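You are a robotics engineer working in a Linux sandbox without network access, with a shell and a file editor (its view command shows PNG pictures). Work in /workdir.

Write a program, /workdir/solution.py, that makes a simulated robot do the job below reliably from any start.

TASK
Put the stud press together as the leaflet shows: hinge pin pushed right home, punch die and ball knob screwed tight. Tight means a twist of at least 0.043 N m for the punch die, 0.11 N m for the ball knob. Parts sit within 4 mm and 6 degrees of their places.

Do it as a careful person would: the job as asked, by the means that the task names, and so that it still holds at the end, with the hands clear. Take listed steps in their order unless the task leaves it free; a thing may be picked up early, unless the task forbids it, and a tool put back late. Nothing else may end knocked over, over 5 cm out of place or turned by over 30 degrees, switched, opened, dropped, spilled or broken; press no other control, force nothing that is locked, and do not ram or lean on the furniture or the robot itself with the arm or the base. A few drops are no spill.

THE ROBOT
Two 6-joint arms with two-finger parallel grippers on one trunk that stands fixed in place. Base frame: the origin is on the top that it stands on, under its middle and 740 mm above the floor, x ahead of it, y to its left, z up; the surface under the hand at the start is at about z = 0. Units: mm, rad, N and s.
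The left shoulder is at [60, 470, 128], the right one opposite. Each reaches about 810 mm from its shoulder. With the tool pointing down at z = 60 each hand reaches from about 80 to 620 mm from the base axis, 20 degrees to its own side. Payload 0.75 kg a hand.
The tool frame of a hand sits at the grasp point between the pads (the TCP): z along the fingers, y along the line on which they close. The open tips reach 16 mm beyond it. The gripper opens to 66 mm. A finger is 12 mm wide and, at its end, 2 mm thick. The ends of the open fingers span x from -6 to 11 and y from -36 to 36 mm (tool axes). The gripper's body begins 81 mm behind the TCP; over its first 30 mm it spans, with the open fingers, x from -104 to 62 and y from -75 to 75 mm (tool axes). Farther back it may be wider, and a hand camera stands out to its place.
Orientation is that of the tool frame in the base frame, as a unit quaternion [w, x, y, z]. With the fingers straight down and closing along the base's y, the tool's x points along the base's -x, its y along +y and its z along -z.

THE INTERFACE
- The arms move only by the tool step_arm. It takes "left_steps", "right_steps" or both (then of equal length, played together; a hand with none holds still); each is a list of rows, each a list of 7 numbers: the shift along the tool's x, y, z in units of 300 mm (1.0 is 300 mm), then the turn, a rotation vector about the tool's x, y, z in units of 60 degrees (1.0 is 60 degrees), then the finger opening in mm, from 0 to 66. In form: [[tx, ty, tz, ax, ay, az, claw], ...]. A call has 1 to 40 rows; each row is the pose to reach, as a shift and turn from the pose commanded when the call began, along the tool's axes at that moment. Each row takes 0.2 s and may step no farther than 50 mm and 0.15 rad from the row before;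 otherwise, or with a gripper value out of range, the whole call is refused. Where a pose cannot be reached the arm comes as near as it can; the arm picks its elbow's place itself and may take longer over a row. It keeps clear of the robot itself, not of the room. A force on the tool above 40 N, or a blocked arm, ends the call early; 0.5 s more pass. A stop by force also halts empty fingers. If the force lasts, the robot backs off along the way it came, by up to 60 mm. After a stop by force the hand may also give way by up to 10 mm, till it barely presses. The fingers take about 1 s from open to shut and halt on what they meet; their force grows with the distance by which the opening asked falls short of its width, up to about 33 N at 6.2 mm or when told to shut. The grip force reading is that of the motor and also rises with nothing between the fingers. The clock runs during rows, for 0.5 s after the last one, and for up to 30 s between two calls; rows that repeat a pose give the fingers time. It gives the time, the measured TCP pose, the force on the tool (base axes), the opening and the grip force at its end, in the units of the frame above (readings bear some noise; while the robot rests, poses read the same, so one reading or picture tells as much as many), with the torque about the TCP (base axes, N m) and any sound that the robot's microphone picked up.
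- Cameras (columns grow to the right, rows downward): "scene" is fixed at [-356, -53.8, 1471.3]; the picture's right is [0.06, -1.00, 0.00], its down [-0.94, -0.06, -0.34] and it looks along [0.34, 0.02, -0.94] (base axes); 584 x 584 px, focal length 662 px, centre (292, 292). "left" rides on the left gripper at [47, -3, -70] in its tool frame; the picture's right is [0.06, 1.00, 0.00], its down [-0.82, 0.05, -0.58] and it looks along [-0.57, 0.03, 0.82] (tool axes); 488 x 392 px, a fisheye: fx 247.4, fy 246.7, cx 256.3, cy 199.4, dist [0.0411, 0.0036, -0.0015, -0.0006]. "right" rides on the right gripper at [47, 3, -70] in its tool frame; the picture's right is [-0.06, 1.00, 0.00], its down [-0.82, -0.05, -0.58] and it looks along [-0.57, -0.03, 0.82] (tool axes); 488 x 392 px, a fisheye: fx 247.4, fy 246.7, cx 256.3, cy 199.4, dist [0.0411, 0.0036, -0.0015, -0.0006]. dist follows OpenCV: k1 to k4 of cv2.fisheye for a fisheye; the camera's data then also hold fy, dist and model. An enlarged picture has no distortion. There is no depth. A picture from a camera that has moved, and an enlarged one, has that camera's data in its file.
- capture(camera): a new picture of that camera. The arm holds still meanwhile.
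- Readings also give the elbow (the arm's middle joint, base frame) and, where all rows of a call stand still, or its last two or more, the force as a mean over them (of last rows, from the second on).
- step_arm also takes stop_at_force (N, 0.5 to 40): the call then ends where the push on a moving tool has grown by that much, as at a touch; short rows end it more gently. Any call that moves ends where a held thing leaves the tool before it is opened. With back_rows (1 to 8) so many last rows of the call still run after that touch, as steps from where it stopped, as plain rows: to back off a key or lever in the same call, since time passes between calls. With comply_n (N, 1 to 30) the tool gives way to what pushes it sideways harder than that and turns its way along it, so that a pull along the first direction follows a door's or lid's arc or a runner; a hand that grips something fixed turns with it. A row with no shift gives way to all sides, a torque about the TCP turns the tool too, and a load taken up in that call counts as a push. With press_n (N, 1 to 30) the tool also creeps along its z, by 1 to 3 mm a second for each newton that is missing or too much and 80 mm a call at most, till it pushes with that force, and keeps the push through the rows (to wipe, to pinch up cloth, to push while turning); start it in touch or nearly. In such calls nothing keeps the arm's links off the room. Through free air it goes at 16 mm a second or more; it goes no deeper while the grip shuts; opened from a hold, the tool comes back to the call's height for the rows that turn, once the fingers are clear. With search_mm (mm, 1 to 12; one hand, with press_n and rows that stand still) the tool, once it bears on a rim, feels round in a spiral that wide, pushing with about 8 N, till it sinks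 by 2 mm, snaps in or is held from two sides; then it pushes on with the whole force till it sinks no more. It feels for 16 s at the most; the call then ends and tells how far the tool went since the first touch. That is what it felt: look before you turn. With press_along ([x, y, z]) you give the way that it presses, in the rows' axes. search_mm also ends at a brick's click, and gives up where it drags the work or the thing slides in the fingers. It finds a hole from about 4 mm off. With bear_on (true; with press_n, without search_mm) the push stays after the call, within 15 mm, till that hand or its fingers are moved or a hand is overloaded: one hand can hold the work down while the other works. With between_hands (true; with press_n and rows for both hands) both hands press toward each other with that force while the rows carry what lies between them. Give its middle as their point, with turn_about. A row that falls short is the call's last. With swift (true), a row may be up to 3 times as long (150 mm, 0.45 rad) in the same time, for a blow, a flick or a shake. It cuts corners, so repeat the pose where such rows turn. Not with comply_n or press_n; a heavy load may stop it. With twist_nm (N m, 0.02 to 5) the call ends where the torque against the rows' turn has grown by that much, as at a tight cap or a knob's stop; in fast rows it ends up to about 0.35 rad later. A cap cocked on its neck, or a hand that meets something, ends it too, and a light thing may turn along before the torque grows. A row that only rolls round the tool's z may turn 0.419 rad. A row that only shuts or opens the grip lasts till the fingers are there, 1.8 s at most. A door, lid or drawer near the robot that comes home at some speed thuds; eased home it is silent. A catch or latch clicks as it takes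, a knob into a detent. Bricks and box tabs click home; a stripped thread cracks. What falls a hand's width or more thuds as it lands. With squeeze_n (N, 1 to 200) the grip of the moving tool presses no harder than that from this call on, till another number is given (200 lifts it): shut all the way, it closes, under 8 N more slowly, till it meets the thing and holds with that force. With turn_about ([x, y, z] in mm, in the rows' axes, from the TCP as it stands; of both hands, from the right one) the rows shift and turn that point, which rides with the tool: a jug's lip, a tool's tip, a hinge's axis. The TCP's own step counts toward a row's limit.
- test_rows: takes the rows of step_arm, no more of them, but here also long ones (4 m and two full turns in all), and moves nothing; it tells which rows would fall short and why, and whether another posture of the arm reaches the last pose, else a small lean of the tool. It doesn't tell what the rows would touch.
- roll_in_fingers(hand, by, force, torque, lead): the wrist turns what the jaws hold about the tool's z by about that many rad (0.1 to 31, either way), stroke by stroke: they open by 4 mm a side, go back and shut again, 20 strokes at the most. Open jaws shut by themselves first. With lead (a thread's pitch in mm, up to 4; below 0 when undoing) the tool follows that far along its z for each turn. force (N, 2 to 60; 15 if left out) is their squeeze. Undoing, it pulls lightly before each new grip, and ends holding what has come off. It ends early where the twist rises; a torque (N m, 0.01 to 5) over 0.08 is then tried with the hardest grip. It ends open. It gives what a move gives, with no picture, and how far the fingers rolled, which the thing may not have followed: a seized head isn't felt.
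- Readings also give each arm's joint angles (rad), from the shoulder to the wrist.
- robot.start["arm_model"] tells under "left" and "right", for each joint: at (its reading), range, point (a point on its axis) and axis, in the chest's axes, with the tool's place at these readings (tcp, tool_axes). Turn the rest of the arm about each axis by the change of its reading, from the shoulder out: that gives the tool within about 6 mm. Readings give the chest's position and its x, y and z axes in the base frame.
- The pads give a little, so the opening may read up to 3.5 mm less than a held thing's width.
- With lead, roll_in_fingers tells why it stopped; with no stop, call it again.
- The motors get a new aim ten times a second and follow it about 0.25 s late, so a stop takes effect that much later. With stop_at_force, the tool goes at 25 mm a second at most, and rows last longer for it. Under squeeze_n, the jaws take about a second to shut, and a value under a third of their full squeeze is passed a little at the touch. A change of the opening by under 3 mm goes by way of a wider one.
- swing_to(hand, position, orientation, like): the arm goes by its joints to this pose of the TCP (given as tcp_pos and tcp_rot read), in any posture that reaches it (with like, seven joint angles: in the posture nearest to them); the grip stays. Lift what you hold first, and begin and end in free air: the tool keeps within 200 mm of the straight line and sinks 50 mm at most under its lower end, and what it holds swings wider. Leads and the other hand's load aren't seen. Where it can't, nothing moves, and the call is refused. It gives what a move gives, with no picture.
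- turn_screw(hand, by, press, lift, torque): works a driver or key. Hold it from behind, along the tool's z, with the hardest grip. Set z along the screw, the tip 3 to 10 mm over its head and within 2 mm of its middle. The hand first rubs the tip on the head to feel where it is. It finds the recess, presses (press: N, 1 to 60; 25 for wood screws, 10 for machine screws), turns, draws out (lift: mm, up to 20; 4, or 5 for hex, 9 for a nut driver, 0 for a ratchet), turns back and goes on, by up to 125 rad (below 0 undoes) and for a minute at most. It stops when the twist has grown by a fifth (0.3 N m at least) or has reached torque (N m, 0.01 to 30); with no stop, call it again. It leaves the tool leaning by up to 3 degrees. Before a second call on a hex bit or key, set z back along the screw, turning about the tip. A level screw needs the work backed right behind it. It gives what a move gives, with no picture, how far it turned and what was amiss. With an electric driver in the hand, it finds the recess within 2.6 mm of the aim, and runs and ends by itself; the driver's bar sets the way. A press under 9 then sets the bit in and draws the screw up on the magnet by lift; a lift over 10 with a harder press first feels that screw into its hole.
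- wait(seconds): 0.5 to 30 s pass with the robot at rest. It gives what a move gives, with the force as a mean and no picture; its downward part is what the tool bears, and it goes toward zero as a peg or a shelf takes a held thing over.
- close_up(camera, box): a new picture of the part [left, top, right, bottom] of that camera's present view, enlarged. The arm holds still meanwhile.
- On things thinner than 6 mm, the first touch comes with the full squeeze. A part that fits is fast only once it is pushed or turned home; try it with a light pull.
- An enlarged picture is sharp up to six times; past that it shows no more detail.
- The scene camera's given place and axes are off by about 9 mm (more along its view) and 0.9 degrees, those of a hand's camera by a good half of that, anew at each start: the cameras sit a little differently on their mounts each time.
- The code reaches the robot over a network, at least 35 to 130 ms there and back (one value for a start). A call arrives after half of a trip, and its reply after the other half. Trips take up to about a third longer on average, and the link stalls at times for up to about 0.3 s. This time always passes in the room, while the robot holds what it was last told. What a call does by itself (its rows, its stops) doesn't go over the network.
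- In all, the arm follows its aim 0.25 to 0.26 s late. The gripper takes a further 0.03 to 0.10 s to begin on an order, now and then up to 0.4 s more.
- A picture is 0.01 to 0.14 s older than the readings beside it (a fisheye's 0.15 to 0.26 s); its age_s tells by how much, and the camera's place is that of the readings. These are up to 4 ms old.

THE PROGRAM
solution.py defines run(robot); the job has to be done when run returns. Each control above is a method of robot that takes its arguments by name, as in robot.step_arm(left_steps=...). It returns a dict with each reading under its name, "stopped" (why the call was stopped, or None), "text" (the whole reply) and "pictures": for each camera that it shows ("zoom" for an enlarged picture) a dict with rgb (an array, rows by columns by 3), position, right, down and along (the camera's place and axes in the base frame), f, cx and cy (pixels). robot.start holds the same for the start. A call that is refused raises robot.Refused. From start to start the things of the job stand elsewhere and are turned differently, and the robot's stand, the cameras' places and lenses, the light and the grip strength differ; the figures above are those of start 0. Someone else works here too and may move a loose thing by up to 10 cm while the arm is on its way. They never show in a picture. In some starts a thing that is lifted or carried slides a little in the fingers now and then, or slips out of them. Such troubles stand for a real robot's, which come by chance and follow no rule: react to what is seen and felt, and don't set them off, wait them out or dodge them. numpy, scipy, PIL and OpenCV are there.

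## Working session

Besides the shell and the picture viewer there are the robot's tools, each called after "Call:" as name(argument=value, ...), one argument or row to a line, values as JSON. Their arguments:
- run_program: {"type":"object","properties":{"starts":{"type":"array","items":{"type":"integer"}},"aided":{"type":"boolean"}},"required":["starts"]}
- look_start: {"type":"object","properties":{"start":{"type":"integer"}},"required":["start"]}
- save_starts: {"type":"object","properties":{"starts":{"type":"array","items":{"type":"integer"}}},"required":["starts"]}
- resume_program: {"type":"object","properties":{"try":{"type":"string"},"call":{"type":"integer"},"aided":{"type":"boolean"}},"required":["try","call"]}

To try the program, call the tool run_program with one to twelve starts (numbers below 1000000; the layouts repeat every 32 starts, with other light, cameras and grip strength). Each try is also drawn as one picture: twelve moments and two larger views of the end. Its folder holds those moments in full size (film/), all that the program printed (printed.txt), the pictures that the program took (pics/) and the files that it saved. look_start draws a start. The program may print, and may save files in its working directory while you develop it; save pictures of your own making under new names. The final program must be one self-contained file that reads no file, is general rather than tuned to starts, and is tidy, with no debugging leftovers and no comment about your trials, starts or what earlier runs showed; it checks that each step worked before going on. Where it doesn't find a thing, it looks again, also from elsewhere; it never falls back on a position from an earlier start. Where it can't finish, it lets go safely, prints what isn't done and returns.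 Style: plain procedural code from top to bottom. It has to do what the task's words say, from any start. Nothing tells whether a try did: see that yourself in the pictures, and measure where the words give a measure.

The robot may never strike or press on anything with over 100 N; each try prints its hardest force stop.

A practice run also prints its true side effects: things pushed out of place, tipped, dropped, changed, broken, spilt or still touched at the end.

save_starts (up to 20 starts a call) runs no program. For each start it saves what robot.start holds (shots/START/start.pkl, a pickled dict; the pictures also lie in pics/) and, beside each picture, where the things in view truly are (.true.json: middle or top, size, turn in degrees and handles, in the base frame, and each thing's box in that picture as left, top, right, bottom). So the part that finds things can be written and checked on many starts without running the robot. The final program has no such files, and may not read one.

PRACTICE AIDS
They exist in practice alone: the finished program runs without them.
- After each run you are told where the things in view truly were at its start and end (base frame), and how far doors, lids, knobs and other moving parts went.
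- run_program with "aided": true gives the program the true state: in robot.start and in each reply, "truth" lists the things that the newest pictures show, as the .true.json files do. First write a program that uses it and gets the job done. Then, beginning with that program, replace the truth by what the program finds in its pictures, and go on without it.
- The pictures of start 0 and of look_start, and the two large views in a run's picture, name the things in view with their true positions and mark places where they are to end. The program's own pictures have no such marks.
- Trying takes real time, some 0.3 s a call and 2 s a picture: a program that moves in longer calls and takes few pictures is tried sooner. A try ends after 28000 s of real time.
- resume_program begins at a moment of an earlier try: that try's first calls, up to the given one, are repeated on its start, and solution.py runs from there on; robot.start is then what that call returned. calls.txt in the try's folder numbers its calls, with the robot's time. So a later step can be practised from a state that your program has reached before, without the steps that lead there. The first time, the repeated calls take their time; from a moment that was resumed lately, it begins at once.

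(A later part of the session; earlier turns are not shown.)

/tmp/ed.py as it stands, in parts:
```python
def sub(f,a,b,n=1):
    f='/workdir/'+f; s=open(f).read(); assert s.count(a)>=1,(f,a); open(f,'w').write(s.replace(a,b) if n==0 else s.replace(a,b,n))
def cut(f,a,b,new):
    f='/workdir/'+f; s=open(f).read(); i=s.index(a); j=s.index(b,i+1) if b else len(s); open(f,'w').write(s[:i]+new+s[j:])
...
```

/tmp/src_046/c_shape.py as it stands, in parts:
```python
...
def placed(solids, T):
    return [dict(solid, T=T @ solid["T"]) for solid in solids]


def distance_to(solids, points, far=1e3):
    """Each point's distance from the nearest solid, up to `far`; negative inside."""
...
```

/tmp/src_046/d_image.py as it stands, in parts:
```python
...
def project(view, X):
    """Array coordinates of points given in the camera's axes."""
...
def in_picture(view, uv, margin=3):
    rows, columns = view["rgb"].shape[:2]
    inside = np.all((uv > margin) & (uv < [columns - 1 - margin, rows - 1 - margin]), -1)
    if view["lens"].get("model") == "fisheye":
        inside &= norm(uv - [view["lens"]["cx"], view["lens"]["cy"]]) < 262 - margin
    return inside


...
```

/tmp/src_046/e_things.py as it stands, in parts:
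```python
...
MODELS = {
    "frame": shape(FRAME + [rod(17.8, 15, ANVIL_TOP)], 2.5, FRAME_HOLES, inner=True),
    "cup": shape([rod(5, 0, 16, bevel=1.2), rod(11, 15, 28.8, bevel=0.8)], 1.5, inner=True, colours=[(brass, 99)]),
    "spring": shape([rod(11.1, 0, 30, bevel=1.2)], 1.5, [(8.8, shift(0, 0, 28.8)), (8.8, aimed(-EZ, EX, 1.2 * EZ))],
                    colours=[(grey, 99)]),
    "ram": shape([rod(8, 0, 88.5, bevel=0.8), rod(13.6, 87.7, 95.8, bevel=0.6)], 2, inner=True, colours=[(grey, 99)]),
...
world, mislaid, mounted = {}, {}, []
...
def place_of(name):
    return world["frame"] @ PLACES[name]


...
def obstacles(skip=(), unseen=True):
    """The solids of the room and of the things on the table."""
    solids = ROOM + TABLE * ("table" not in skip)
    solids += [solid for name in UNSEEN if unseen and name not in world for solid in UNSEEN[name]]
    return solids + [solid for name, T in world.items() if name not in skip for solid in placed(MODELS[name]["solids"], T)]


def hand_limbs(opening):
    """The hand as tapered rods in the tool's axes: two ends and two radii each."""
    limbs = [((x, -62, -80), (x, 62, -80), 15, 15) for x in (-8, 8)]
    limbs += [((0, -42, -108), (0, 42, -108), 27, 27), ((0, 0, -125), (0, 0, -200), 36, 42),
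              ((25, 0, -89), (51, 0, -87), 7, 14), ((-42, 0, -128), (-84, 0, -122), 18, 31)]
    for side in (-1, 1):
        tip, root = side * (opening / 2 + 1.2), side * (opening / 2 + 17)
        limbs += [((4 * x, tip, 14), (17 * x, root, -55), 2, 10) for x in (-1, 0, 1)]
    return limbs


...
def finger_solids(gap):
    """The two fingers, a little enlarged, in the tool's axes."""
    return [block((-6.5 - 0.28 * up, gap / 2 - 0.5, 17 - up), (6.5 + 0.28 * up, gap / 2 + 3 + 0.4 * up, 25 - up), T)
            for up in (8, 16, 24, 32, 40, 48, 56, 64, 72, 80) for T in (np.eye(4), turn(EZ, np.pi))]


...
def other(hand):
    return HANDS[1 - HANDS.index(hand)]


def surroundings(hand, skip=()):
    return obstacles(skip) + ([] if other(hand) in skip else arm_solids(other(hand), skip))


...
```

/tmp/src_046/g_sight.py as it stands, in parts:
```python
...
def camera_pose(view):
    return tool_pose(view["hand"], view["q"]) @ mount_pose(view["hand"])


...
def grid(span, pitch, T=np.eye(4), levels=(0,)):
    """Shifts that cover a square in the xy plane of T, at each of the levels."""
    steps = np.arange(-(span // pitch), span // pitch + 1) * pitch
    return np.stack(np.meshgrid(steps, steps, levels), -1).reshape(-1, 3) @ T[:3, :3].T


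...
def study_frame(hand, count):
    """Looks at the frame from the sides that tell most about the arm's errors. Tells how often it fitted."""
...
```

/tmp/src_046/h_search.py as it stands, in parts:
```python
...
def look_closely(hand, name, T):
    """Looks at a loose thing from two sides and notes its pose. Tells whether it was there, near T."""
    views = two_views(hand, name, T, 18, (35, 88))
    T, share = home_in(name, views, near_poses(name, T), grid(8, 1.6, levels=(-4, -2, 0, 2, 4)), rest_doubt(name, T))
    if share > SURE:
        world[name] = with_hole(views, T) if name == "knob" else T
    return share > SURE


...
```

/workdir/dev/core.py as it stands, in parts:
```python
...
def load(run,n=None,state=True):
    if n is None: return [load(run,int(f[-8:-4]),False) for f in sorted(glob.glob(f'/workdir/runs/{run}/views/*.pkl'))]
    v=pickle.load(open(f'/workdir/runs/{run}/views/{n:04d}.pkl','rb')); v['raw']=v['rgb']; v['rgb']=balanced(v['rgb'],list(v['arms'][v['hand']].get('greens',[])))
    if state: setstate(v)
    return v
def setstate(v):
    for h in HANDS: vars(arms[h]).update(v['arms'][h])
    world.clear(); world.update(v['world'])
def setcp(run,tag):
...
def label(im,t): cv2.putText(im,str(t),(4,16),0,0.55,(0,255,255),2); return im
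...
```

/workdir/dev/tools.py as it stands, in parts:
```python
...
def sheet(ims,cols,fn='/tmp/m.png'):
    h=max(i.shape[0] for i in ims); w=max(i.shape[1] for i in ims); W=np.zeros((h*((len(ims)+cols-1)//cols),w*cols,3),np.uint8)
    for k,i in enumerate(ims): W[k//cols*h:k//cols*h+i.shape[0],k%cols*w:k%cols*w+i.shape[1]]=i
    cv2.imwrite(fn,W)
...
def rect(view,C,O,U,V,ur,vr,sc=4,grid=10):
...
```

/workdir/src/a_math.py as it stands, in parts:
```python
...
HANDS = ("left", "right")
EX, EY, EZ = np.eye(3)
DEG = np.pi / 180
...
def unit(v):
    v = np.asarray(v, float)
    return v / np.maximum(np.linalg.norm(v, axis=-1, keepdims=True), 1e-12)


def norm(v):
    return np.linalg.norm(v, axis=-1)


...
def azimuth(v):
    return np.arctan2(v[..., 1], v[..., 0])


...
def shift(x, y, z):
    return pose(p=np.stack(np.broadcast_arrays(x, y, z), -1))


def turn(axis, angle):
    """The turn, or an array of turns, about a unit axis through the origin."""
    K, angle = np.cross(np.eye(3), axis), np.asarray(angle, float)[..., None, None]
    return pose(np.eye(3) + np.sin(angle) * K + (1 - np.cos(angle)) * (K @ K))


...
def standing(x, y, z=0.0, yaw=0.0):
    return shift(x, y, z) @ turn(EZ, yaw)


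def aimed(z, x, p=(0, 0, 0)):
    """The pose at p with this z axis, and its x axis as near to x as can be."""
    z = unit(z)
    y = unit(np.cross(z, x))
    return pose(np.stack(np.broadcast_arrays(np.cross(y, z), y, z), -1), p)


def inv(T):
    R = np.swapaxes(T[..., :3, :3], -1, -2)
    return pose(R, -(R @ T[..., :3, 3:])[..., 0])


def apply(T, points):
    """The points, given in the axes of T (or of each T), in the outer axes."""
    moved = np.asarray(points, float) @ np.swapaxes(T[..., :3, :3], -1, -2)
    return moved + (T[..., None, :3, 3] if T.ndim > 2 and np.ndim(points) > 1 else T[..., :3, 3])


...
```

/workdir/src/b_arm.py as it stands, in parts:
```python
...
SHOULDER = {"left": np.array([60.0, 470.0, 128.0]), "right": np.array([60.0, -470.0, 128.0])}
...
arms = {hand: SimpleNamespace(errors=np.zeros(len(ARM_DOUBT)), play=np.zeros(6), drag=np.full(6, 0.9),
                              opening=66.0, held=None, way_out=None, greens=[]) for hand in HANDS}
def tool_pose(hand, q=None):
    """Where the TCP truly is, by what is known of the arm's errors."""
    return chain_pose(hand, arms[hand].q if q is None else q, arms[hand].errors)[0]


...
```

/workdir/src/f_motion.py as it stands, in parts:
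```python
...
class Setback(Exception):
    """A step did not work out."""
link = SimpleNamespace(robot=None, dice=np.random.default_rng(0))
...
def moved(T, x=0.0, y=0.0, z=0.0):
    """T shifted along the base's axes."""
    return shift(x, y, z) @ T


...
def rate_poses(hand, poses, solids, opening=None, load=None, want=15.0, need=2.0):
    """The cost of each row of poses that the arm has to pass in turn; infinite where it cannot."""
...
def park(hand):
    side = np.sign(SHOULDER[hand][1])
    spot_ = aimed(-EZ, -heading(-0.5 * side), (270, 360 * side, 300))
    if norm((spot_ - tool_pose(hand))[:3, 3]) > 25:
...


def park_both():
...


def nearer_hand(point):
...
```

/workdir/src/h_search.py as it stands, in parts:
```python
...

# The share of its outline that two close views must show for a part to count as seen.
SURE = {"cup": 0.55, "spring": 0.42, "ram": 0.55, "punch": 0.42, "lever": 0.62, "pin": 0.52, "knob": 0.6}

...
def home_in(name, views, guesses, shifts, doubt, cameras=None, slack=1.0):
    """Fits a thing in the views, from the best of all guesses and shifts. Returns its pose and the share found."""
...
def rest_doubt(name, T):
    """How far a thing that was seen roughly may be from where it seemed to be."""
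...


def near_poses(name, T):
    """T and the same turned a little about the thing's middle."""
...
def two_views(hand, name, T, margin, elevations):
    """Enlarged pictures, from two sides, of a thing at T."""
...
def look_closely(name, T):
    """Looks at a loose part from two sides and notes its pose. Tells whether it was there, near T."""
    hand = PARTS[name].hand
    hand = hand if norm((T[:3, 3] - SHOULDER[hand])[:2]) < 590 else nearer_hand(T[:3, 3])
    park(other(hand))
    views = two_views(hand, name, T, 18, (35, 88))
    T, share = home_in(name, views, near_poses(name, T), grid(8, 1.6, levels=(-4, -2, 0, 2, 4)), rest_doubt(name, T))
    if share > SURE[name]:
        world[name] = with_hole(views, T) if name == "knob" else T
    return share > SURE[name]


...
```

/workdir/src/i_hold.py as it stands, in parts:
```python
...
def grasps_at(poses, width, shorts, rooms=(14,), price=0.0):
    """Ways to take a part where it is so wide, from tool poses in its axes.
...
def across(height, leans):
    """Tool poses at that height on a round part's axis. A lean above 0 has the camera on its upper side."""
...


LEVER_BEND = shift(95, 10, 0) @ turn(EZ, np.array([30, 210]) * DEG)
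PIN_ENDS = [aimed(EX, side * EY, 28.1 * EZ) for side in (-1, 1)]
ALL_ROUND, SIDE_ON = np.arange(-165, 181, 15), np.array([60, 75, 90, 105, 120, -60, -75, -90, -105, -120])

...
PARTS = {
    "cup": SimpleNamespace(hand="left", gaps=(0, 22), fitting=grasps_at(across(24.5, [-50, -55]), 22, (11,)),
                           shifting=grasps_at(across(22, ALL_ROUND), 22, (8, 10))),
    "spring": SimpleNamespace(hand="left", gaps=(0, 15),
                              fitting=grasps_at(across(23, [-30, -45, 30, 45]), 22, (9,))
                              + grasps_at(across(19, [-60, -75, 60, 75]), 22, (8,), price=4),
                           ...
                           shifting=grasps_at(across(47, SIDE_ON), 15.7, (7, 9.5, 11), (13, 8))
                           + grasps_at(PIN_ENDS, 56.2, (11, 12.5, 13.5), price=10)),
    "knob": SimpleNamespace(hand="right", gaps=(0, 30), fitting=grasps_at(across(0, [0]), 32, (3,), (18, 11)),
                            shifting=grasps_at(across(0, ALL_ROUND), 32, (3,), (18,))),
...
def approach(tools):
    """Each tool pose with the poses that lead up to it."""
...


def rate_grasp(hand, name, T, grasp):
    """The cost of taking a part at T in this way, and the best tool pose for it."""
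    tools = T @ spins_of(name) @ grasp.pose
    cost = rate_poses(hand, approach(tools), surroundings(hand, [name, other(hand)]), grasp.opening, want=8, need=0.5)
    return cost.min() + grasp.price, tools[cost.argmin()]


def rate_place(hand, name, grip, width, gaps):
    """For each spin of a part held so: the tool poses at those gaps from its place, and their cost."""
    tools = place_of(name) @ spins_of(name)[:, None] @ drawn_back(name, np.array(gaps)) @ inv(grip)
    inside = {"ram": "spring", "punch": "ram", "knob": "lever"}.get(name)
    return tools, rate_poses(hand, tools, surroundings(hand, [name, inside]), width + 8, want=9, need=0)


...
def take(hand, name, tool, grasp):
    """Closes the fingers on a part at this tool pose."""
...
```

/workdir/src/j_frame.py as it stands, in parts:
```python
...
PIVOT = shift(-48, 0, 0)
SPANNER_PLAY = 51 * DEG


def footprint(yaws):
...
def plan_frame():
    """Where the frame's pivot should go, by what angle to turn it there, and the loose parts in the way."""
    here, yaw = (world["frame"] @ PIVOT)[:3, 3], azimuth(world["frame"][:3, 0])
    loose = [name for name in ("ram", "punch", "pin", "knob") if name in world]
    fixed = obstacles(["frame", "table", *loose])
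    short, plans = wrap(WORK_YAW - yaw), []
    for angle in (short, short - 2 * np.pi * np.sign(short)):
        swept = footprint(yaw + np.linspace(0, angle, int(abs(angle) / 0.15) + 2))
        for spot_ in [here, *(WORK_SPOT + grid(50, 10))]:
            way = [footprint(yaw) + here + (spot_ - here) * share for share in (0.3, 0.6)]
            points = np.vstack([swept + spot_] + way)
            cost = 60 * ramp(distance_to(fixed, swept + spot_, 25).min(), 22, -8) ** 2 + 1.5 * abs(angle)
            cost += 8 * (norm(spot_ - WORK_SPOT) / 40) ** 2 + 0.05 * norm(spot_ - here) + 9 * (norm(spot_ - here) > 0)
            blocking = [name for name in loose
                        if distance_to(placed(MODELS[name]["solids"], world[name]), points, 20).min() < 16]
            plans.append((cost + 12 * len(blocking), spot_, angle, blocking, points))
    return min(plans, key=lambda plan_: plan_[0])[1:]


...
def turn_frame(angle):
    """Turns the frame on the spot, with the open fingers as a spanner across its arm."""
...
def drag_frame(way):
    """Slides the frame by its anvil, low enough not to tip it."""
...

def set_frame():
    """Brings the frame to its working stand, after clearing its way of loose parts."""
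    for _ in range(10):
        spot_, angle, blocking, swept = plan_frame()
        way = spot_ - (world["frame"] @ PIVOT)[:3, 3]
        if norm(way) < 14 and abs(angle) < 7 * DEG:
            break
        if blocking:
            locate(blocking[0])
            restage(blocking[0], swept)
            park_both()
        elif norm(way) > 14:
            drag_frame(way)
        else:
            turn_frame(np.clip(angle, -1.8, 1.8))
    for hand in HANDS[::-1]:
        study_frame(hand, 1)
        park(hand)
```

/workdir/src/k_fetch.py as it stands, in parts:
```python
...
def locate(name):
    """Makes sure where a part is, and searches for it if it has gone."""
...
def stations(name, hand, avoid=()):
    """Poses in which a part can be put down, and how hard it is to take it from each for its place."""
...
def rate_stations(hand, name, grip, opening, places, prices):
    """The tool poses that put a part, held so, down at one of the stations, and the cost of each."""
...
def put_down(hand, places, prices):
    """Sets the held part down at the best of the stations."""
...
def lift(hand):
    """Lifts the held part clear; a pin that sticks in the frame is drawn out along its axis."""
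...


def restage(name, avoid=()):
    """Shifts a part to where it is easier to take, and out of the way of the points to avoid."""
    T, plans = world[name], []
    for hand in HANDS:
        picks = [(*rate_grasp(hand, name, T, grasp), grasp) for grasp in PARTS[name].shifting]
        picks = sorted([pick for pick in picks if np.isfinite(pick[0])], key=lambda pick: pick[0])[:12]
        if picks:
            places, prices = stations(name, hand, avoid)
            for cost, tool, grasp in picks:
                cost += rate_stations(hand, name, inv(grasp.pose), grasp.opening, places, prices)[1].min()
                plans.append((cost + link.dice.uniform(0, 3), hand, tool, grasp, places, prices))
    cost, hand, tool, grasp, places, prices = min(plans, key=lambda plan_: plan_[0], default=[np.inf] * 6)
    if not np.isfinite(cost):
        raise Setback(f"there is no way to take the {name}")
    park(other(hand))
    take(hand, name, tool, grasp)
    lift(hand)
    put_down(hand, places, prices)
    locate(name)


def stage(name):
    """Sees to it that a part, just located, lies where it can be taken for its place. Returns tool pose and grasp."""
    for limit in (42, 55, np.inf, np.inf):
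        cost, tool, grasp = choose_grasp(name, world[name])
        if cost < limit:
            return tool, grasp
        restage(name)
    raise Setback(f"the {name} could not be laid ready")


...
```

```bash
cd /workdir && python3 - <<'E'
exec(open('dev/ed.py').read())
sub('src/i_hold.py','''PIN_ENDS = [aimed(EX, side * EY, 28.1 * EZ) for side in (-1, 1)]
''','''ENDWISE = np.array([turn(EZ, spin * DEG) @ aimed(EX, side * EY) for side in (-1, 1) for spin in (0, 5)])
''')
sub('src/i_hold.py','''                           + grasps_at(PIN_ENDS, 56.2, (11, 12.5, 13.5), price=10)),
''','''                           + grasps_at(moved(ENDWISE, z=47.4), 17.6, (19,), (12,), 18)),
''')
sub('src/h_search.py','''"pin": 0.52, "knob": 0.6}''','''"pin": 0.52, "knob": 0.6,
        "die tray": 0.55, "lever tray": 0.55}''')
sub('src/h_search.py','''that two close views must show for a part to''','''that two close views must show for a thing to''')
sub('src/h_search.py','''    hand = PARTS[name].hand
    hand = hand if norm((T[:3, 3] - SHOULDER[hand])[:2]) < 590 else nearer_hand(T[:3, 3])
    park(other(hand))
    views = two_views(hand, name, T, 18, (35, 88))
    T, share = home_in(name, views, near_poses(name, T), grid(8, 1.6, levels=(-4, -2, 0, 2, 4)), rest_doubt(name, T))
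''','''    own = name in PARTS and norm((T[:3, 3] - SHOULDER[PARTS[name].hand])[:2]) < 590
    hand = PARTS[name].hand if own else nearer_hand(T[:3, 3])
    park(other(hand))
    views = two_views(hand, name, T, 18, (35, 88))
    shifts = grid(8, 1.6, levels=(-4, -2, 0, 2, 4)) if name in PARTS else grid(20, 1.6)
    T, share = home_in(name, views, near_poses(name, T), shifts, rest_doubt(name, T))
''')
sub('src/h_search.py','Looks at a loose part from','Looks at a loose thing from')
cut('src/j_frame.py','def set_frame',None,'''def can_take(name, frame):
    """Tells whether a loose part could be taken, if the frame stood so."""
    stand, world["frame"] = world["frame"], frame
    ways = [(hand, grasp) for grasp in PARTS[name].shifting for hand in HANDS]
    possible = any(rate_grasp(hand, name, world[name], grasp)[0] < 45 for hand, grasp in ways)
    world["frame"] = stand
    return possible


def set_frame():
    """Brings the frame to its working stand, after shifting the loose parts that it would hit or hem in."""
    passed = np.zeros((0, 3))
    for _ in range(10):
        spot_, angle, blocking, swept = plan_frame()
        way = spot_ - (world["frame"] @ PIVOT)[:3, 3]
        if norm(way) < 14 and abs(angle) < 7 * DEG:
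            break
        stand = standing(*spot_, azimuth(world["frame"][:3, 0]) + angle) @ inv(PIVOT)
        blocking += [name for name in LOOSE if name in world and not can_take(name, stand) and can_take(name, world["frame"])]
        if blocking:
            locate(blocking[0])
            restage(blocking[0], swept)
            park_both()
            continue
        passed = np.vstack([passed, swept])
        if norm(way) > 14:
            drag_frame(way)
        else:
            turn_frame(np.clip(angle, -1.8, 1.8))
    for hand in HANDS[::-1]:
        study_frame(hand, 1)
        park(hand)
    for name in ("die tray", "lever tray"):
        if distance_to(placed(MODELS[name]["solids"], world[name]), passed, 20).min(initial=20) < 14:
            look_closely(name, world[name])
''')
sub('src/j_frame.py','''    loose = [name for name in ("ram", "punch", "pin", "knob") if name in world]''','''    loose = [name for name in LOOSE if name in world]''')
sub('src/j_frame.py','''SPANNER_PLAY = 51 * DEG
''','''SPANNER_PLAY = 51 * DEG
LOOSE = ("ram", "punch", "pin", "knob")
''')
E
cat > /tmp/t1.py <<'E'
exec(open('/workdir/dev/core.py').read())
def test(tag):
    t0=time.time(); spot_,angle,blocking,swept=plan_frame()
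    stand = standing(*spot_, azimuth(world["frame"][:3, 0]) + angle) @ inv(PIVOT)
    print(tag,spot_,round(norm(spot_-(world['frame']@PIVOT)[:3,3])),round(angle/DEG),blocking,[(n,can_take(n,world['frame']),can_take(n,stand)) for n in LOOSE if n in world],round(time.time()-t0,1))
for r in ('046_start8','046_start12','046_start0','046_start3','046_start14'): setcp(r,'seen'); test(r)
E
python3 /tmp/t1.py; grep -v "  fit " runs/046_start5/log.txt | awk '{n=substr($1,2)+0; if(n>=470&&n<=560)print}' | cut -c1-200 | head -50
```

```text
046_start8 [180.  15.   0.] 49 136 [] [('ram', True, True), ('punch', True, True), ('pin', False, False), ('knob', True, True)] 1.9
046_start12 [180.  25.   0.] 45 -47 [] [('ram', True, True), ('punch', True, True), ('pin', True, True), ('knob', True, True)] 1.4
046_start0 [180.  45.   0.] 24 138 ['pin'] [('ram', True, True), ('punch', True, True), ('pin', True, True), ('knob', True, True)] 1.5
046_start3 [180.  25.   0.] 74 133 ['pin'] [('ram', True, True), ('punch', True, True), ('pin', True, True), ('knob', True, True)] 0.7
046_start14 [190.  15.   0.] 29 -55 [] [('ram', True, True), ('punch', True, True), ('pin', True, True), ('knob', True, True)] 1.4
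[470 1133s]        > step_arm {} None ['stops so far: 1, the hardest at 40 N']
[471 1133s]     still_there ['die tray', True]
[471 1133s]     still_there ['lever tray', True]
[471 1133s]     still_there ['lever', True]
[471 1133s]     still_there ['pin', True]
[471 1133s]     still_there ['knob', True]
[471 1133s]     spot ('punch', [(0.09, 0.3, [197.0, 3.0, 62.0]), (0.04, 0.23, [199.0, 241.0, 62.0])])
[472 1140s]        > step_arm {} None ['stops so far: 1, the hardest at 40 N']
[473 1140s]     spot ('punch', [(0.09, 0.3, [197.0, 3.0, 62.0]), (0.04, 0.26, [213.0, 27.0, 54.0])])
[474 1146s]        > step_arm {} None ['stops so far: 1, the hardest at 40 N']
[475 1146s]     spot ('punch', [(0.09, 0.3, [197.0, 3.0, 62.0]), (0.04, 0.26, [213.0, 27.0, 54.0])])
[476 1154s]        > step_arm {} None ['stops so far: 1, the hardest at 40 N']
[477 1154s]     spot ('punch', [(0.09, 0.3, [197.0, 3.0, 62.0]), (0.04, 0.26, [213.0, 27.0, 54.0])])
[478 1164s]        > step_arm {} None ['stops so far: 1, the hardest at 40 N']
[479 1164s]     still_there ['die tray', True]
[479 1164s]     still_there ['lever tray', True]
[479 1164s]     still_there ['lever', True]
[479 1164s]     still_there ['pin', True]
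[479 1164s]     still_there ['knob', True]
[479 1164s]     spot ('punch', [(0.09, 0.3, [197.0, 3.0, 62.0]), (0.04, 0.26, [213.0, 27.0, 54.0])])
[480 1175s]        > step_arm {} None ['stops so far: 1, the hardest at 40 N']
[481 1175s]     spot ('punch', [(0.09, 0.3, [197.0, 3.0, 62.0]), (0.04, 0.26, [213.0, 27.0, 54.0])])
[482 1190s]        > step_arm {} None ['stops so far: 1, the hardest at 40 N']
[483 1194s]        > step_arm {} None ['stops so far: 1, the hardest at 40 N']
[484 1194s]     spot ('punch', [(0.09, 0.3, [197.0, 3.0, 62.0]), (0.04, 0.26, [213.0, 27.0, 54.0])])
[485 1204s]        > step_arm {} None ['stops so far: 1, the hardest at 40 N']
[486 1208s]        > step_arm {} None ['stops so far: 1, the hardest at 40 N']
[487 1208s]     spot ('punch', [(0.09, 0.19, [194.0, 1.0, 62.0]), (0.04, 0.22, [204.0, 24.0, 53.0])])
[488 1219s]        > step_arm {} None ['stops so far: 1, the hardest at 40 N']
[489 1219s]     spot ('punch', [(0.09, 0.19, [194.0, 1.0, 62.0]), (0.04, 0.22, [204.0, 24.0, 53.0])])
[490 1229s]        > step_arm {} None ['stops so far: 1, the hardest at 40 N']
[491 1229s]     spot ('punch', [(0.09, 0.19, [194.0, 1.0, 62.0]), (0.04, 0.22, [204.0, 24.0, 53.0])])
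[492 1242s]        > step_arm {} None ['stops so far: 1, the hardest at 40 N']
[493 1242s]     spot ('punch', [(0.09, 0.19, [194.0, 1.0, 62.0]), (0.04, 0.22, [204.0, 24.0, 53.0])])
[494 1252s]        > step_arm {} None ['stops so far: 1, the hardest at 40 N']
[495 1252s]     spot ('punch', [(0.09, 0.19, [194.0, 1.0, 62.0]), (0.04, 0.22, [204.0, 24.0, 53.0])])
[496 1262s]        > step_arm {} None ['stops so far: 1, the hardest at 40 N']
[497 1265s]        > step_arm {} None ['stops so far: 1, the hardest at 40 N']
[498 1265s]     spot ('punch', [(0.09, 0.19, [194.0, 1.0, 62.0]), (0.04, 0.22, [204.0, 24.0, 53.0])])
[499 1277s]        > step_arm {} None ['stops so far: 1, the hardest at 40 N']
[500 1277s]     spot ('punch', [(0.09, 0.19, [194.0, 1.0, 62.0]), (0.04, 0.22, [204.0, 24.0, 53.0])])
[501 1292s]        > step_arm {} None ['stops so far: 1, the hardest at 40 N']
[502 1292s]     spot ('punch', [(0.05, 0.28, [210.0, 28.0, 53.0]), (0.09, 0.19, [194.0, 1.0, 62.0])])
[503 1308s]        > step_arm {} None ['stops so far: 1, the hardest at 40 N']
[504 1308s]     spot ('punch', [(0.05, 0.28, [210.0, 28.0, 53.0]), (0.09, 0.19, [194.0, 1.0, 62.0])])
[504 1308s]     !!! SETBACK not found: punch whole>fit_punch>fetch>stage>restage>locate>seek>_sb
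[504 1308s] >> clear_hands
[505 1316s]     > step_arm {} None ['stops so far: 1, the hardest at 40 N']
[506 1318s]     > step_arm {} None ['stops so far: 1, the hardest at 40 N']
[507 1322s]     > step_arm {} None ['stops so far: 1, the hardest at 40 N']
```

```bash
cd /workdir && cat > /tmp/t1.py <<'E'
exec(open('/workdir/dev/core.py').read())
C=[]
for run in ('046_start12','046_start0','046_start8','046_start3'):
    for f in sorted(glob.glob(f'/workdir/runs/{run}/views/*.pkl')):
        n=int(f[-8:-4])
        if not 100<n<520: continue
        v=pickle.load(open(f,'rb')); setstate(v); o=other(v['hand'])
        if not hasattr(arms[v['hand']],'mount'): continue
        T=tool_pose(o); cam=camera_pose(v); e=apply(inv(T),cam[:3,3])
        uv=project(v,apply(inv(cam)@T,[[0,0,14],[0,0,-35]]))
        if norm(e)<260 and in_picture(v,uv).all(): C.append((abs(unit(e)[1]),run,n))
C.sort(reverse=True); print(C[:8]); ims=[]
for _,run,n in C[:6:1][:4]:
    v=load(run,n); o=other(v['hand']); T=tool_pose(o); cam=camera_pose(v); s=np.sign(apply(inv(T),cam[:3,3])[1])
    O=apply(T,(0,s*(arms[o].gap/2+3),0)); ims.append(label(rect(v,cam,O,T[:3,0],-T[:3,2],(-45,45),(-25,75),5),f'{o} {s} {n}'))
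sheet(ims,2)
E
python3 /tmp/t1.py
```

```text
[(np.float64(0.9515811693953665), '046_start8', 256), (np.float64(0.7798711124322107), '046_start0', 294), (np.float64(0.7714179375938759), '046_start0', 477), (np.float64(0.7680470732727313), '046_start12', 360), (np.float64(0.32987513883406633), '046_start0', 491), (np.float64(0.3211983610477101), '046_start0', 497), (np.float64(0.29440259931236), '046_start0', 475), (np.float64(0.26661487664784866), '046_start12', 358)]
```

View /tmp/m.png

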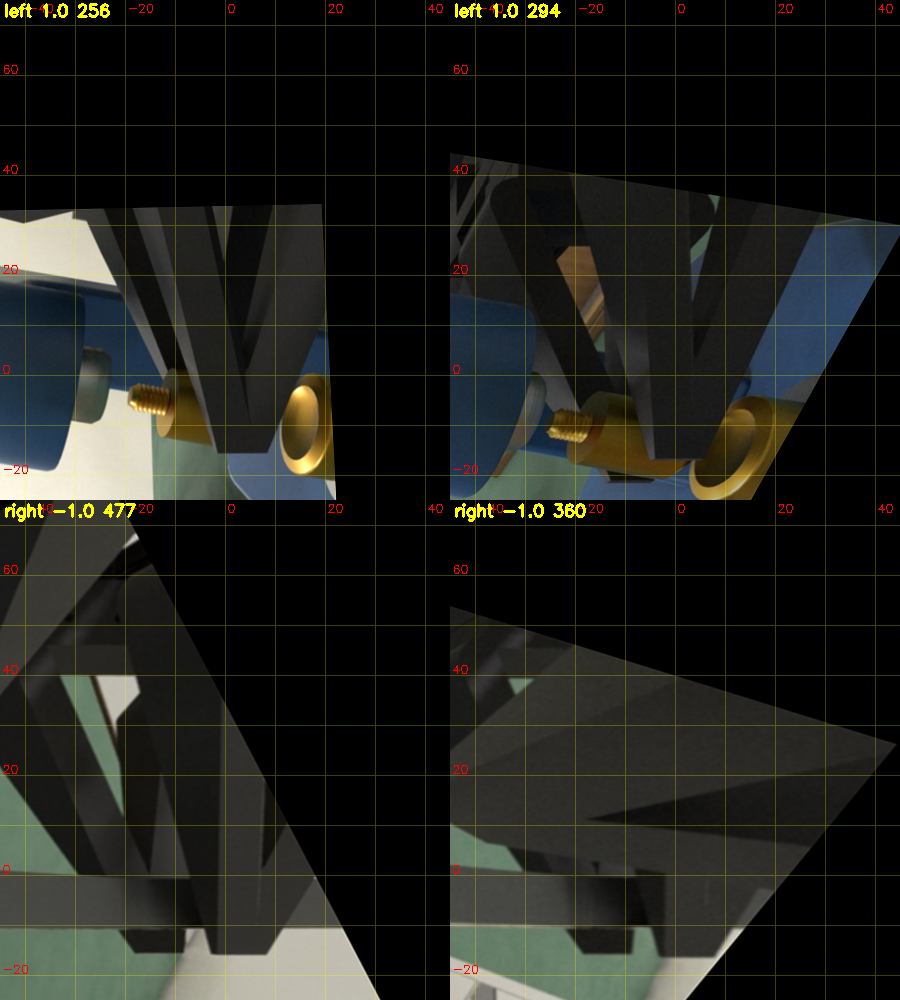

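```bash
cd /workdir && python3 - <<'E'
exec(open('dev/ed.py').read())
sub('src/e_things.py','''        limbs += [((4 * x, tip, 14), (17 * x, root, -55), 2, 10) for x in (-1, 0, 1)]''','''        limbs += [((PAD_X + 3.8 * x, tip, 14), (PAD_X + 17 * x, root, -55), 2, 10) for x in (-1, 0, 1)]''')
sub('src/e_things.py','''def hand_limbs''','''# How far the middle of the fingers lies beside the TCP.
PAD_X = 2.5


def hand_limbs''')
sub('src/e_things.py','''for T in (np.eye(4), turn(EZ, np.pi))]''','''for T in standing(PAD_X, 0, 0, np.array([0, np.pi]))]''')
sub('src/i_hold.py','''ENDWISE = np.array([turn(EZ, spin * DEG) @ aimed(EX, side * EY) for side in (-1, 1) for spin in (0, 5)])
''','''ENDWISE = np.array([turn(EZ, spin * DEG) @ aimed(EX, side * EY) @ shift(aside - PAD_X, 0, 0)
                    for side in (-1, 1) for spin in (0, 5) for aside in (-3, 3)])
''')
E
cat > /tmp/t1.py <<'E'
exec(open('/workdir/dev/core.py').read())
load('046_start8',355); world['die tray']=standing(165,217,0,0)
for x in (-8,3,-35,25):
  for sg in (1,-1):
    world['pin']=world['die tray']@aimed((sg,0,0.09),EZ,(x+(56 if sg<0 else 0),-67.7,10.2))
    print(x,sg,[(h,round(min(min(rate_grasp(h,'pin',world['pin'],g)[0] for g in PARTS['pin'].shifting[-8:]),999))) for h in HANDS])
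for run in ('046_start12','046_start8','046_start3'):
  for pad in (0,2.5):
    PAD_X=pad; setcp(run,'frame'); out=[]
    for n,p in PARTS.items():
        if n=='pin': world['lever']=place_of('lever')
        out.append((n,[min(round(min(rate_place(p.hand,n,inv(g.pose),g.width,p.gaps)[1].min(),99)),99) for g in p.fitting[::max(1,len(p.fitting)//5)]]))
        world[n]=place_of(n)
    print(run,pad,out)
E
python3 /tmp/t1.py
```

```text
-8 1 [('left', 39), ('right', 999)]
-8 -1 [('left', 33), ('right', 999)]
3 1 [('left', 38), ('right', 999)]
3 -1 [('left', 32), ('right', 999)]
-35 1 [('left', 999), ('right', 999)]
-35 -1 [('left', 999), ('right', 999)]
25 1 [('left', 32), ('right', 999)]
25 -1 [('left', 30), ('right', 999)]
046_start12 0 [('cup', [11, 11]), ('spring', [1, 1, 1, 1, 1, 1, 1, 1]), ('ram', [0, 1, 1, 1, 1, 1]), ('punch', [7, 7, 7, 10, 11, 10, 15, 15, 15]), ('lever', [1, 1, 1, 4, 4, 4]), ('pin', [0, 0, 0, 1, 2, 4]), ('knob', [0, 0])]
046_start12 2.5 [('cup', [18, 18]), ('spring', [1, 1, 1, 1, 1, 1, 1, 1]), ('ram', [0, 1, 1, 1, 1, 1]), ('punch', [3, 3, 3, 6, 5, 5, 9, 8, 8]), ('lever', [1, 1, 1, 4, 4, 4]), ('pin', [0, 0, 0, 0, 0, 1]), ('knob', [0, 0])]
046_start8 0 [('cup', [11, 11]), ('spring', [1, 1, 1, 1, 1, 1, 1, 1]), ('ram', [1, 1, 1, 1, 1, 1]), ('punch', [7, 7, 7, 10, 11, 10, 15, 15, 15]), ('lever', [1, 1, 1, 3, 3, 3]), ('pin', [0, 0, 0, 1, 2, 4]), ('knob', [0, 0])]
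046_start8 2.5 [('cup', [18, 18]), ('spring', [1, 1, 1, 1, 1, 1, 1, 1]), ('ram', [1, 2, 1, 1, 1, 1]), ('punch', [3, 3, 3, 6, 5, 5, 9, 8, 8]), ('lever', [1, 1, 1, 3, 3, 3]), ('pin', [0, 0, 0, 0, 0, 1]), ('knob', [0, 0])]
046_start3 0 [('cup', [11, 11]), ('spring', [1, 1, 1, 1, 1, 1, 1, 1]), ('ram', [0, 2, 1, 2, 1, 1]), ('punch', [7, 7, 7, 10, 11, 10, 15, 15, 15]), ('lever', [1, 1, 1, 5, 5, 5]), ('pin', [0, 0, 0, 1, 2, 4]), ('knob', [0, 0])]
046_start3 2.5 [('cup', [18, 18]), ('spring', [1, 1, 1, 1, 1, 1, 1, 1]), ('ram', [0, 2, 1, 1, 1, 1]), ('punch', [3, 3, 2, 6, 5, 5, 9, 8, 8]), ('lever', [1, 1, 1, 5, 5, 5]), ('pin', [0, 0, 0, 0, 0, 1]), ('knob', [0, 0])]
```

```bash
cd /workdir && python3 - <<'E'
exec(open('dev/ed.py').read())
sub('src/i_hold.py','across(24.5, [-50, -55])','across(25.3, [-50, -55])')
sub('src/i_hold.py','width + 8, want=9, need=0)','width + 8, want=9, need=-2)')
sub('src/i_hold.py','''def rate_grasp(hand, name, T, grasp):''','''def rate_grasp(hand, name, T, grasp, skip=()):''')
sub('src/i_hold.py','''    cost = rate_poses(hand, approach(tools), surroundings(hand, [name, other(hand)]), grasp.opening, want=8, need=0.5)''','''    cost = rate_poses(hand, approach(tools), obstacles([name, *skip]), grasp.opening, want=8, need=0.5)''')
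sub('src/j_frame.py','''    """Tells whether a loose part could be taken, if the frame stood so."""''','''    """Tells whether a loose part could be taken, if the frame stood so and the other parts were gone."""''')
sub('src/j_frame.py','rate_grasp(hand, name, world[name], grasp)[0] < 45','rate_grasp(hand, name, world[name], grasp, LOOSE)[0] < 45')
cut('src/k_fetch.py','def restage','def stage','''def restage(name, avoid=np.zeros((0, 3)), make_room=True):
    """Shifts a part to where it is easier to take, out of the way of the points to avoid; or first its neighbour."""
    T, plans = world[name], []
    for hand in HANDS:
        picks = [(*rate_grasp(hand, name, T, grasp), grasp) for grasp in PARTS[name].shifting]
        picks = sorted([pick for pick in picks if np.isfinite(pick[0])], key=lambda pick: pick[0])[:12]
        if picks:
            places, prices = stations(name, hand, avoid)
            for cost, tool, grasp in picks:
                cost += rate_stations(hand, name, inv(grasp.pose), grasp.opening, places, prices)[1].min()
                plans.append((cost + link.dice.uniform(0, 3), hand, tool, grasp, places, prices))
    cost, hand, tool, grasp, places, prices = min(plans, key=lambda plan_: plan_[0], default=[np.inf] * 6)
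    if np.isfinite(cost):
        park(other(hand))
        take(hand, name, tool, grasp)
        lift(hand)
        put_down(hand, places, prices)
        return locate(name)
    apart, neighbour = min([(norm((world[near] - T)[:2, 3]), near) for near in LOOSE
                            if near in world and near not in mounted + [name]], default=(np.inf, None))
    if apart > 160 or not make_room:
        raise Setback(f"there is no way to take the {name}")
    locate(neighbour)
    restage(neighbour, np.vstack([avoid, T[:3, 3] * (1, 1, 0) + grid(90, 6)]), False)


''')
E
grep -v "  fit \|stops so far\|still_there" runs/046_start5/log.txt | awk '{n=substr($1,2)+0; if(n>=505)print}' | cut -c1-170 | awk '{k=$3$4$5$6$7$8; if(k!=p)print; p=k}' | head -40; grep -n "punch" runs/046_start5/log.txt | tail -2 | cut -c1-200
```

```text
[509 1325s] search_frame [True, 0.81, [171.4, 49.3], -49.63]
[509 1325s] >> locate punch
[509 1325s]  >> seek left ['punch'] [202.0, 13.1, 0.0]
[515 1343s]   spot ('punch', [(0.07, 0.38, [212.0, 22.0, 61.0])])
[517 1350s]   spot ('punch', [(0.04, 0.51, [266.0, -124.0, 16.0]), (0.07, 0.38, [212.0, 22.0, 61.0])])
[523 1365s]   look_closely ['punch', False, None]
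[525 1372s]   spot ('punch', [(0.04, 0.51, [266.0, -124.0, 16.0]), (0.05, 0.31, [211.0, 26.0, 58.0])])
[527 1380s]   spot ('punch', [(0.04, 0.47, [266.0, -124.0, 16.0]), (0.05, 0.31, [211.0, 26.0, 58.0])])
[534 1407s]   spot ('punch', [(0.06, 0.31, [214.0, 316.0, 62.0]), (0.05, 0.27, [210.0, 24.0, 54.0])])
[536 1415s]   spot ('punch', [(0.04, 0.46, [267.0, -125.0, 14.0]), (0.06, 0.31, [214.0, 316.0, 62.0])])
[540 1426s]   look_closely ['punch', False, None]
[542 1430s]   spot ('punch', [(0.04, 0.46, [267.0, -125.0, 14.0]), (0.06, 0.31, [214.0, 316.0, 62.0])])
[555 1495s]   !!! SETBACK not found: punch whole>locate>seek>_sb
[555 1495s] >> clear_hands
[560 1512s] search_frame [True, 0.71, [171.5, 49.1], -50.11]
[560 1512s] >> locate punch
[560 1512s]  >> seek left ['punch'] [202.0, 13.1, 0.0]
[566 1531s]   spot ('punch', [(0.09, 0.31, [199.0, 35.0, 61.0])])
[568 1539s]   spot ('punch', [(0.05, 0.35, [211.0, 19.0, 61.0])])
[577 1580s]   spot ('punch', [(0.05, 0.35, [212.0, 313.0, 62.0]), (0.05, 0.35, [211.0, 19.0, 61.0])])
[593 1659s]   spot ('punch', [(0.05, 0.23, [152.0, 321.0, 62.0]), (0.04, 0.2, [209.0, 22.0, 60.0])])
[599 1696s]   !!! SETBACK not found: punch whole>locate>seek>_sb
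[599 1696s] >> clear_hands
[604 1714s] search_frame [True, 0.76, [171.3, 49.2], -49.96]
[604 1714s] >> locate punch
[604 1714s]  >> seek left ['punch'] [202.0, 13.1, 0.0]
[611 1738s]   spot ('punch', [(0.1, 0.39, [212.0, 22.0, 61.0]), (0.04, 0.24, [186.0, 18.0, 62.0])])
[615 1753s]   spot ('punch', [(0.12, 0.42, [213.0, 25.0, 61.0]), (0.04, 0.24, [186.0, 18.0, 62.0])])
[617 1762s]   spot ('punch', [(0.11, 0.33, [213.0, 25.0, 62.0]), (0.04, 0.24, [186.0, 18.0, 62.0])])
[624 1793s]   look_closely ['punch', False, None]
[626 1801s]   spot ('punch', [(0.11, 0.33, [213.0, 25.0, 62.0]), (0.04, 0.48, [266.0, -129.0, 12.0])])
[631 1827s]   spot ('punch', [(0.11, 0.26, [213.0, 25.0, 62.0]), (0.04, 0.22, [186.0, 17.0, 62.0])])
[635 1846s]   spot ('punch', [(0.11, 0.24, [213.0, 25.0, 62.0]), (0.04, 0.18, [186.0, 17.0, 61.0])])
[649 1924s]   !!! SETBACK not found: punch whole>locate>seek>_sb
[649 1924s] >> clear_hands
[654 1939s] search_frame [False, '', '', '']
[656 1941s] search_frame [True, 0.73, [171.1, 48.7], -50.09]
[656 1941s] >> locate punch
[656 1941s]  >> seek left ['punch'] [202.0, 13.1, 0.0]
[662 1956s]   spot ('punch', [(0.11, 0.43, [212.0, 21.0, 61.0])])
1424:[909 2917s]   spot ('punch', [(0.22, 0.54, [61.0, -165.0, 15.0]), (0.09, 0.41, [214.0, 23.0, 62.0])])
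1434:[914 2928s]     punch TRUE [57.0, -167.0, 13.0] in frame [44.9, -223.7, 13.0] yaw 84.0 tilt 90
```

```bash
cd /workdir && grep -v "  fit \|stops so far\|still_there" runs/046_start5/log.txt | awk '{n=substr($1,2)+0; if(n>=440&&n<470)print}' | cut -c1-230 | head -20;  grep -v "stops so far\|still_there" runs/046_start5/log.txt | awk '{n=substr($1,2)+0; if(n>=880)print}' | cut -c1-200 | tail -32; cat > /tmp/t1.py <<'E'
import pickle,glob
p=None
for f in sorted(glob.glob('/workdir/runs/046_start5/views/*.pkl'))[60:]:
    t=pickle.load(open(f,'rb'))['truth'].get('punch')
    if t and t['centre']!=p: p=t['centre']; print(f[-8:],p,t['tilt'])
E
python3 /tmp/t1.py
```

```text
[440 1077s]  look_closely ['punch', True, [[96.0, 308.4, 22.7], 'z', [-0.0, -0.0, -1.0], '', 'TRUE [96.0, 308.0, 21.0] in frame [-293.9, 111.5, 21.0] yaw -19.0 tilt 0']]
[440 1077s] >> fit_punch
[440 1077s]  choose_grasp ['punch', inf, '']
[440 1077s]  >> restage punch
[440 1077s]   >> take left punch
[449 1093s]   take [13.7, 19.2]
[450 1095s]   >> put_down left
[455 1104s]    gauge punch aside 5.5 gap -123.8 tilt 5.0 lag [-0.9 -0.6 -0.4] fingers 13.7
[458 1108s]    >> let_go left
[461 1112s]   >> locate punch
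[465 1121s]    look_closely ['punch', False, [[201.6, 14.5, 202.9], 'z', [-0.03, 0.09, -1.0], 'aside 0.4 gap -117.7 tilt 5.6', 'TRUE [198.0, 15.0, 203.0] in frame [-3.9, 1.3, 203.0] yaw -117.0 tilt 0']]
[465 1121s]    >> seek left ['punch'] [202.0, 13.1, 0.0]
[898 2872s]        fit lever tray [898] 0.69 moved [-0.8, 0.6, -0.0, 0.2, 0.0, -0.1]
[898 2872s]        fit lever [898] 0.78 moved [-1.0, 0.8, 0.6, -0.0, 0.1, -0.1]
[898 2872s]        fit pin [894] 0.61 moved [-4.0, 2.1, 0.9, 3.3, 0.3, -3.3]
[898 2872s]        fit knob [896] 0.96 moved [-1.2, 0.7, -0.0, 0.0, -0.0, 0.0]
[898 2872s]        fit punch [898] 0.62 moved [0.8, 0.4, 1.3, 0.6, -10.9, -0.6]
[898 2872s]        fit punch [894] 0.41 moved [0.3, -0.9, 0.7, 0.1, -0.0, -0.1]
[898 2872s]        fit punch [896, 894] 0.31 moved [-3.8, -3.8, 0.1, -0.1, 0.0, -0.4]
[898 2872s]        fit punch [898] 0.35 moved [-3.1, -3.3, -0.0, -0.0, 0.0, 0.0]
[898 2872s]   spot ('punch', [(0.14, 0.62, [62.0, -164.0, 18.0]), (0.13, 0.41, [213.0, 22.0, 62.0])])
[902 2885s]        fit punch [900, 902] 0.55 moved [-1.1, -1.8, -1.2, 2.6, 9.9, -3.1]
[902 2885s]   look_closely ['punch', False, None]
[904 2891s]        fit punch [898] 0.62 moved [0.8, 0.4, 1.3, 0.6, -10.9, -0.6]
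[904 2891s]        fit punch [898] 0.35 moved [-3.1, -3.3, -0.0, -0.0, 0.0, 0.0]
[904 2891s]        fit punch [894, 904] 0.41 moved [1.2, 0.4, 0.3, 0.0, 0.1, 1.0]
[904 2891s]   spot ('punch', [(0.14, 0.62, [62.0, -164.0, 18.0]), (0.09, 0.41, [214.0, 23.0, 62.0])])
[906 2900s]        fit punch [898] 0.62 moved [0.8, 0.4, 1.3, 0.6, -10.9, -0.6]
[906 2900s]        fit punch [898] 0.35 moved [-3.1, -3.3, -0.0, -0.0, 0.0, 0.0]
[906 2900s]        fit punch [894, 904] 0.41 moved [1.2, 0.4, 0.3, 0.0, 0.1, 1.0]
[906 2900s]   spot ('punch', [(0.14, 0.62, [62.0, -164.0, 18.0]), (0.09, 0.41, [214.0, 23.0, 62.0])])
[909 2917s]        fit punch [909, 898] 0.54 moved [-0.4, -0.7, -0.8, -1.3, -8.4, -0.9]
[909 2917s]        fit punch [894, 904] 0.41 moved [1.2, 0.4, 0.3, 0.0, 0.1, 1.0]
[909 2917s]   spot ('punch', [(0.22, 0.54, [61.0, -165.0, 15.0]), (0.09, 0.41, [214.0, 23.0, 62.0])])
[910 2917s]   REFUSED step_arm row 10 steps farther than a row can; nothing moved whole>locate>seek>sweep>go_to_best>drive>send
[910 2917s] >> clear_hands
[913 2928s] END ['cup', 'spring', 'ram'] real 3785 cpu 1124
[914 2928s]     cup TRUE [200.0, 11.0, 35.0] in frame [0.5, 0.3, 35.0] yaw 90.0 tilt 0
[914 2928s]     spring TRUE [200.0, 12.0, 165.0] in frame [-0.3, 0.9, 165.0] yaw 11.0 tilt 0
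[914 2928s]     ram TRUE [199.0, 11.0, 140.0] in frame [-0.2, -0.5, 140.0] yaw -42.0 tilt 0
[914 2928s]     punch TRUE [57.0, -167.0, 13.0] in frame [44.9, -223.7, 13.0] yaw 84.0 tilt 90
[914 2928s]     lever TRUE [195.0, -181.0, 23.0] in frame [144.3, -127.0, 23.0] yaw -75.0 tilt 90
[914 2928s]     pin TRUE [239.0, 207.0, 14.0] in frame [-124.6, 156.1, 14.0] yaw 171.0 tilt 90
[914 2928s]     knob TRUE [11.0, -128.0, 16.0] in frame [-14.5, -233.9, 16.0] yaw 28.0 tilt 0
0141.pkl [100.0, 306.0, 21.0] 0
0262.pkl [95.0, 308.0, 21.0] 0
0373.pkl [96.0, 308.0, 21.0] 0
0455.pkl [200.0, 9.0, 211.0] 1
0463.pkl [198.0, 15.0, 203.0] 0
0844.pkl [57.0, -167.0, 13.0] 90
```

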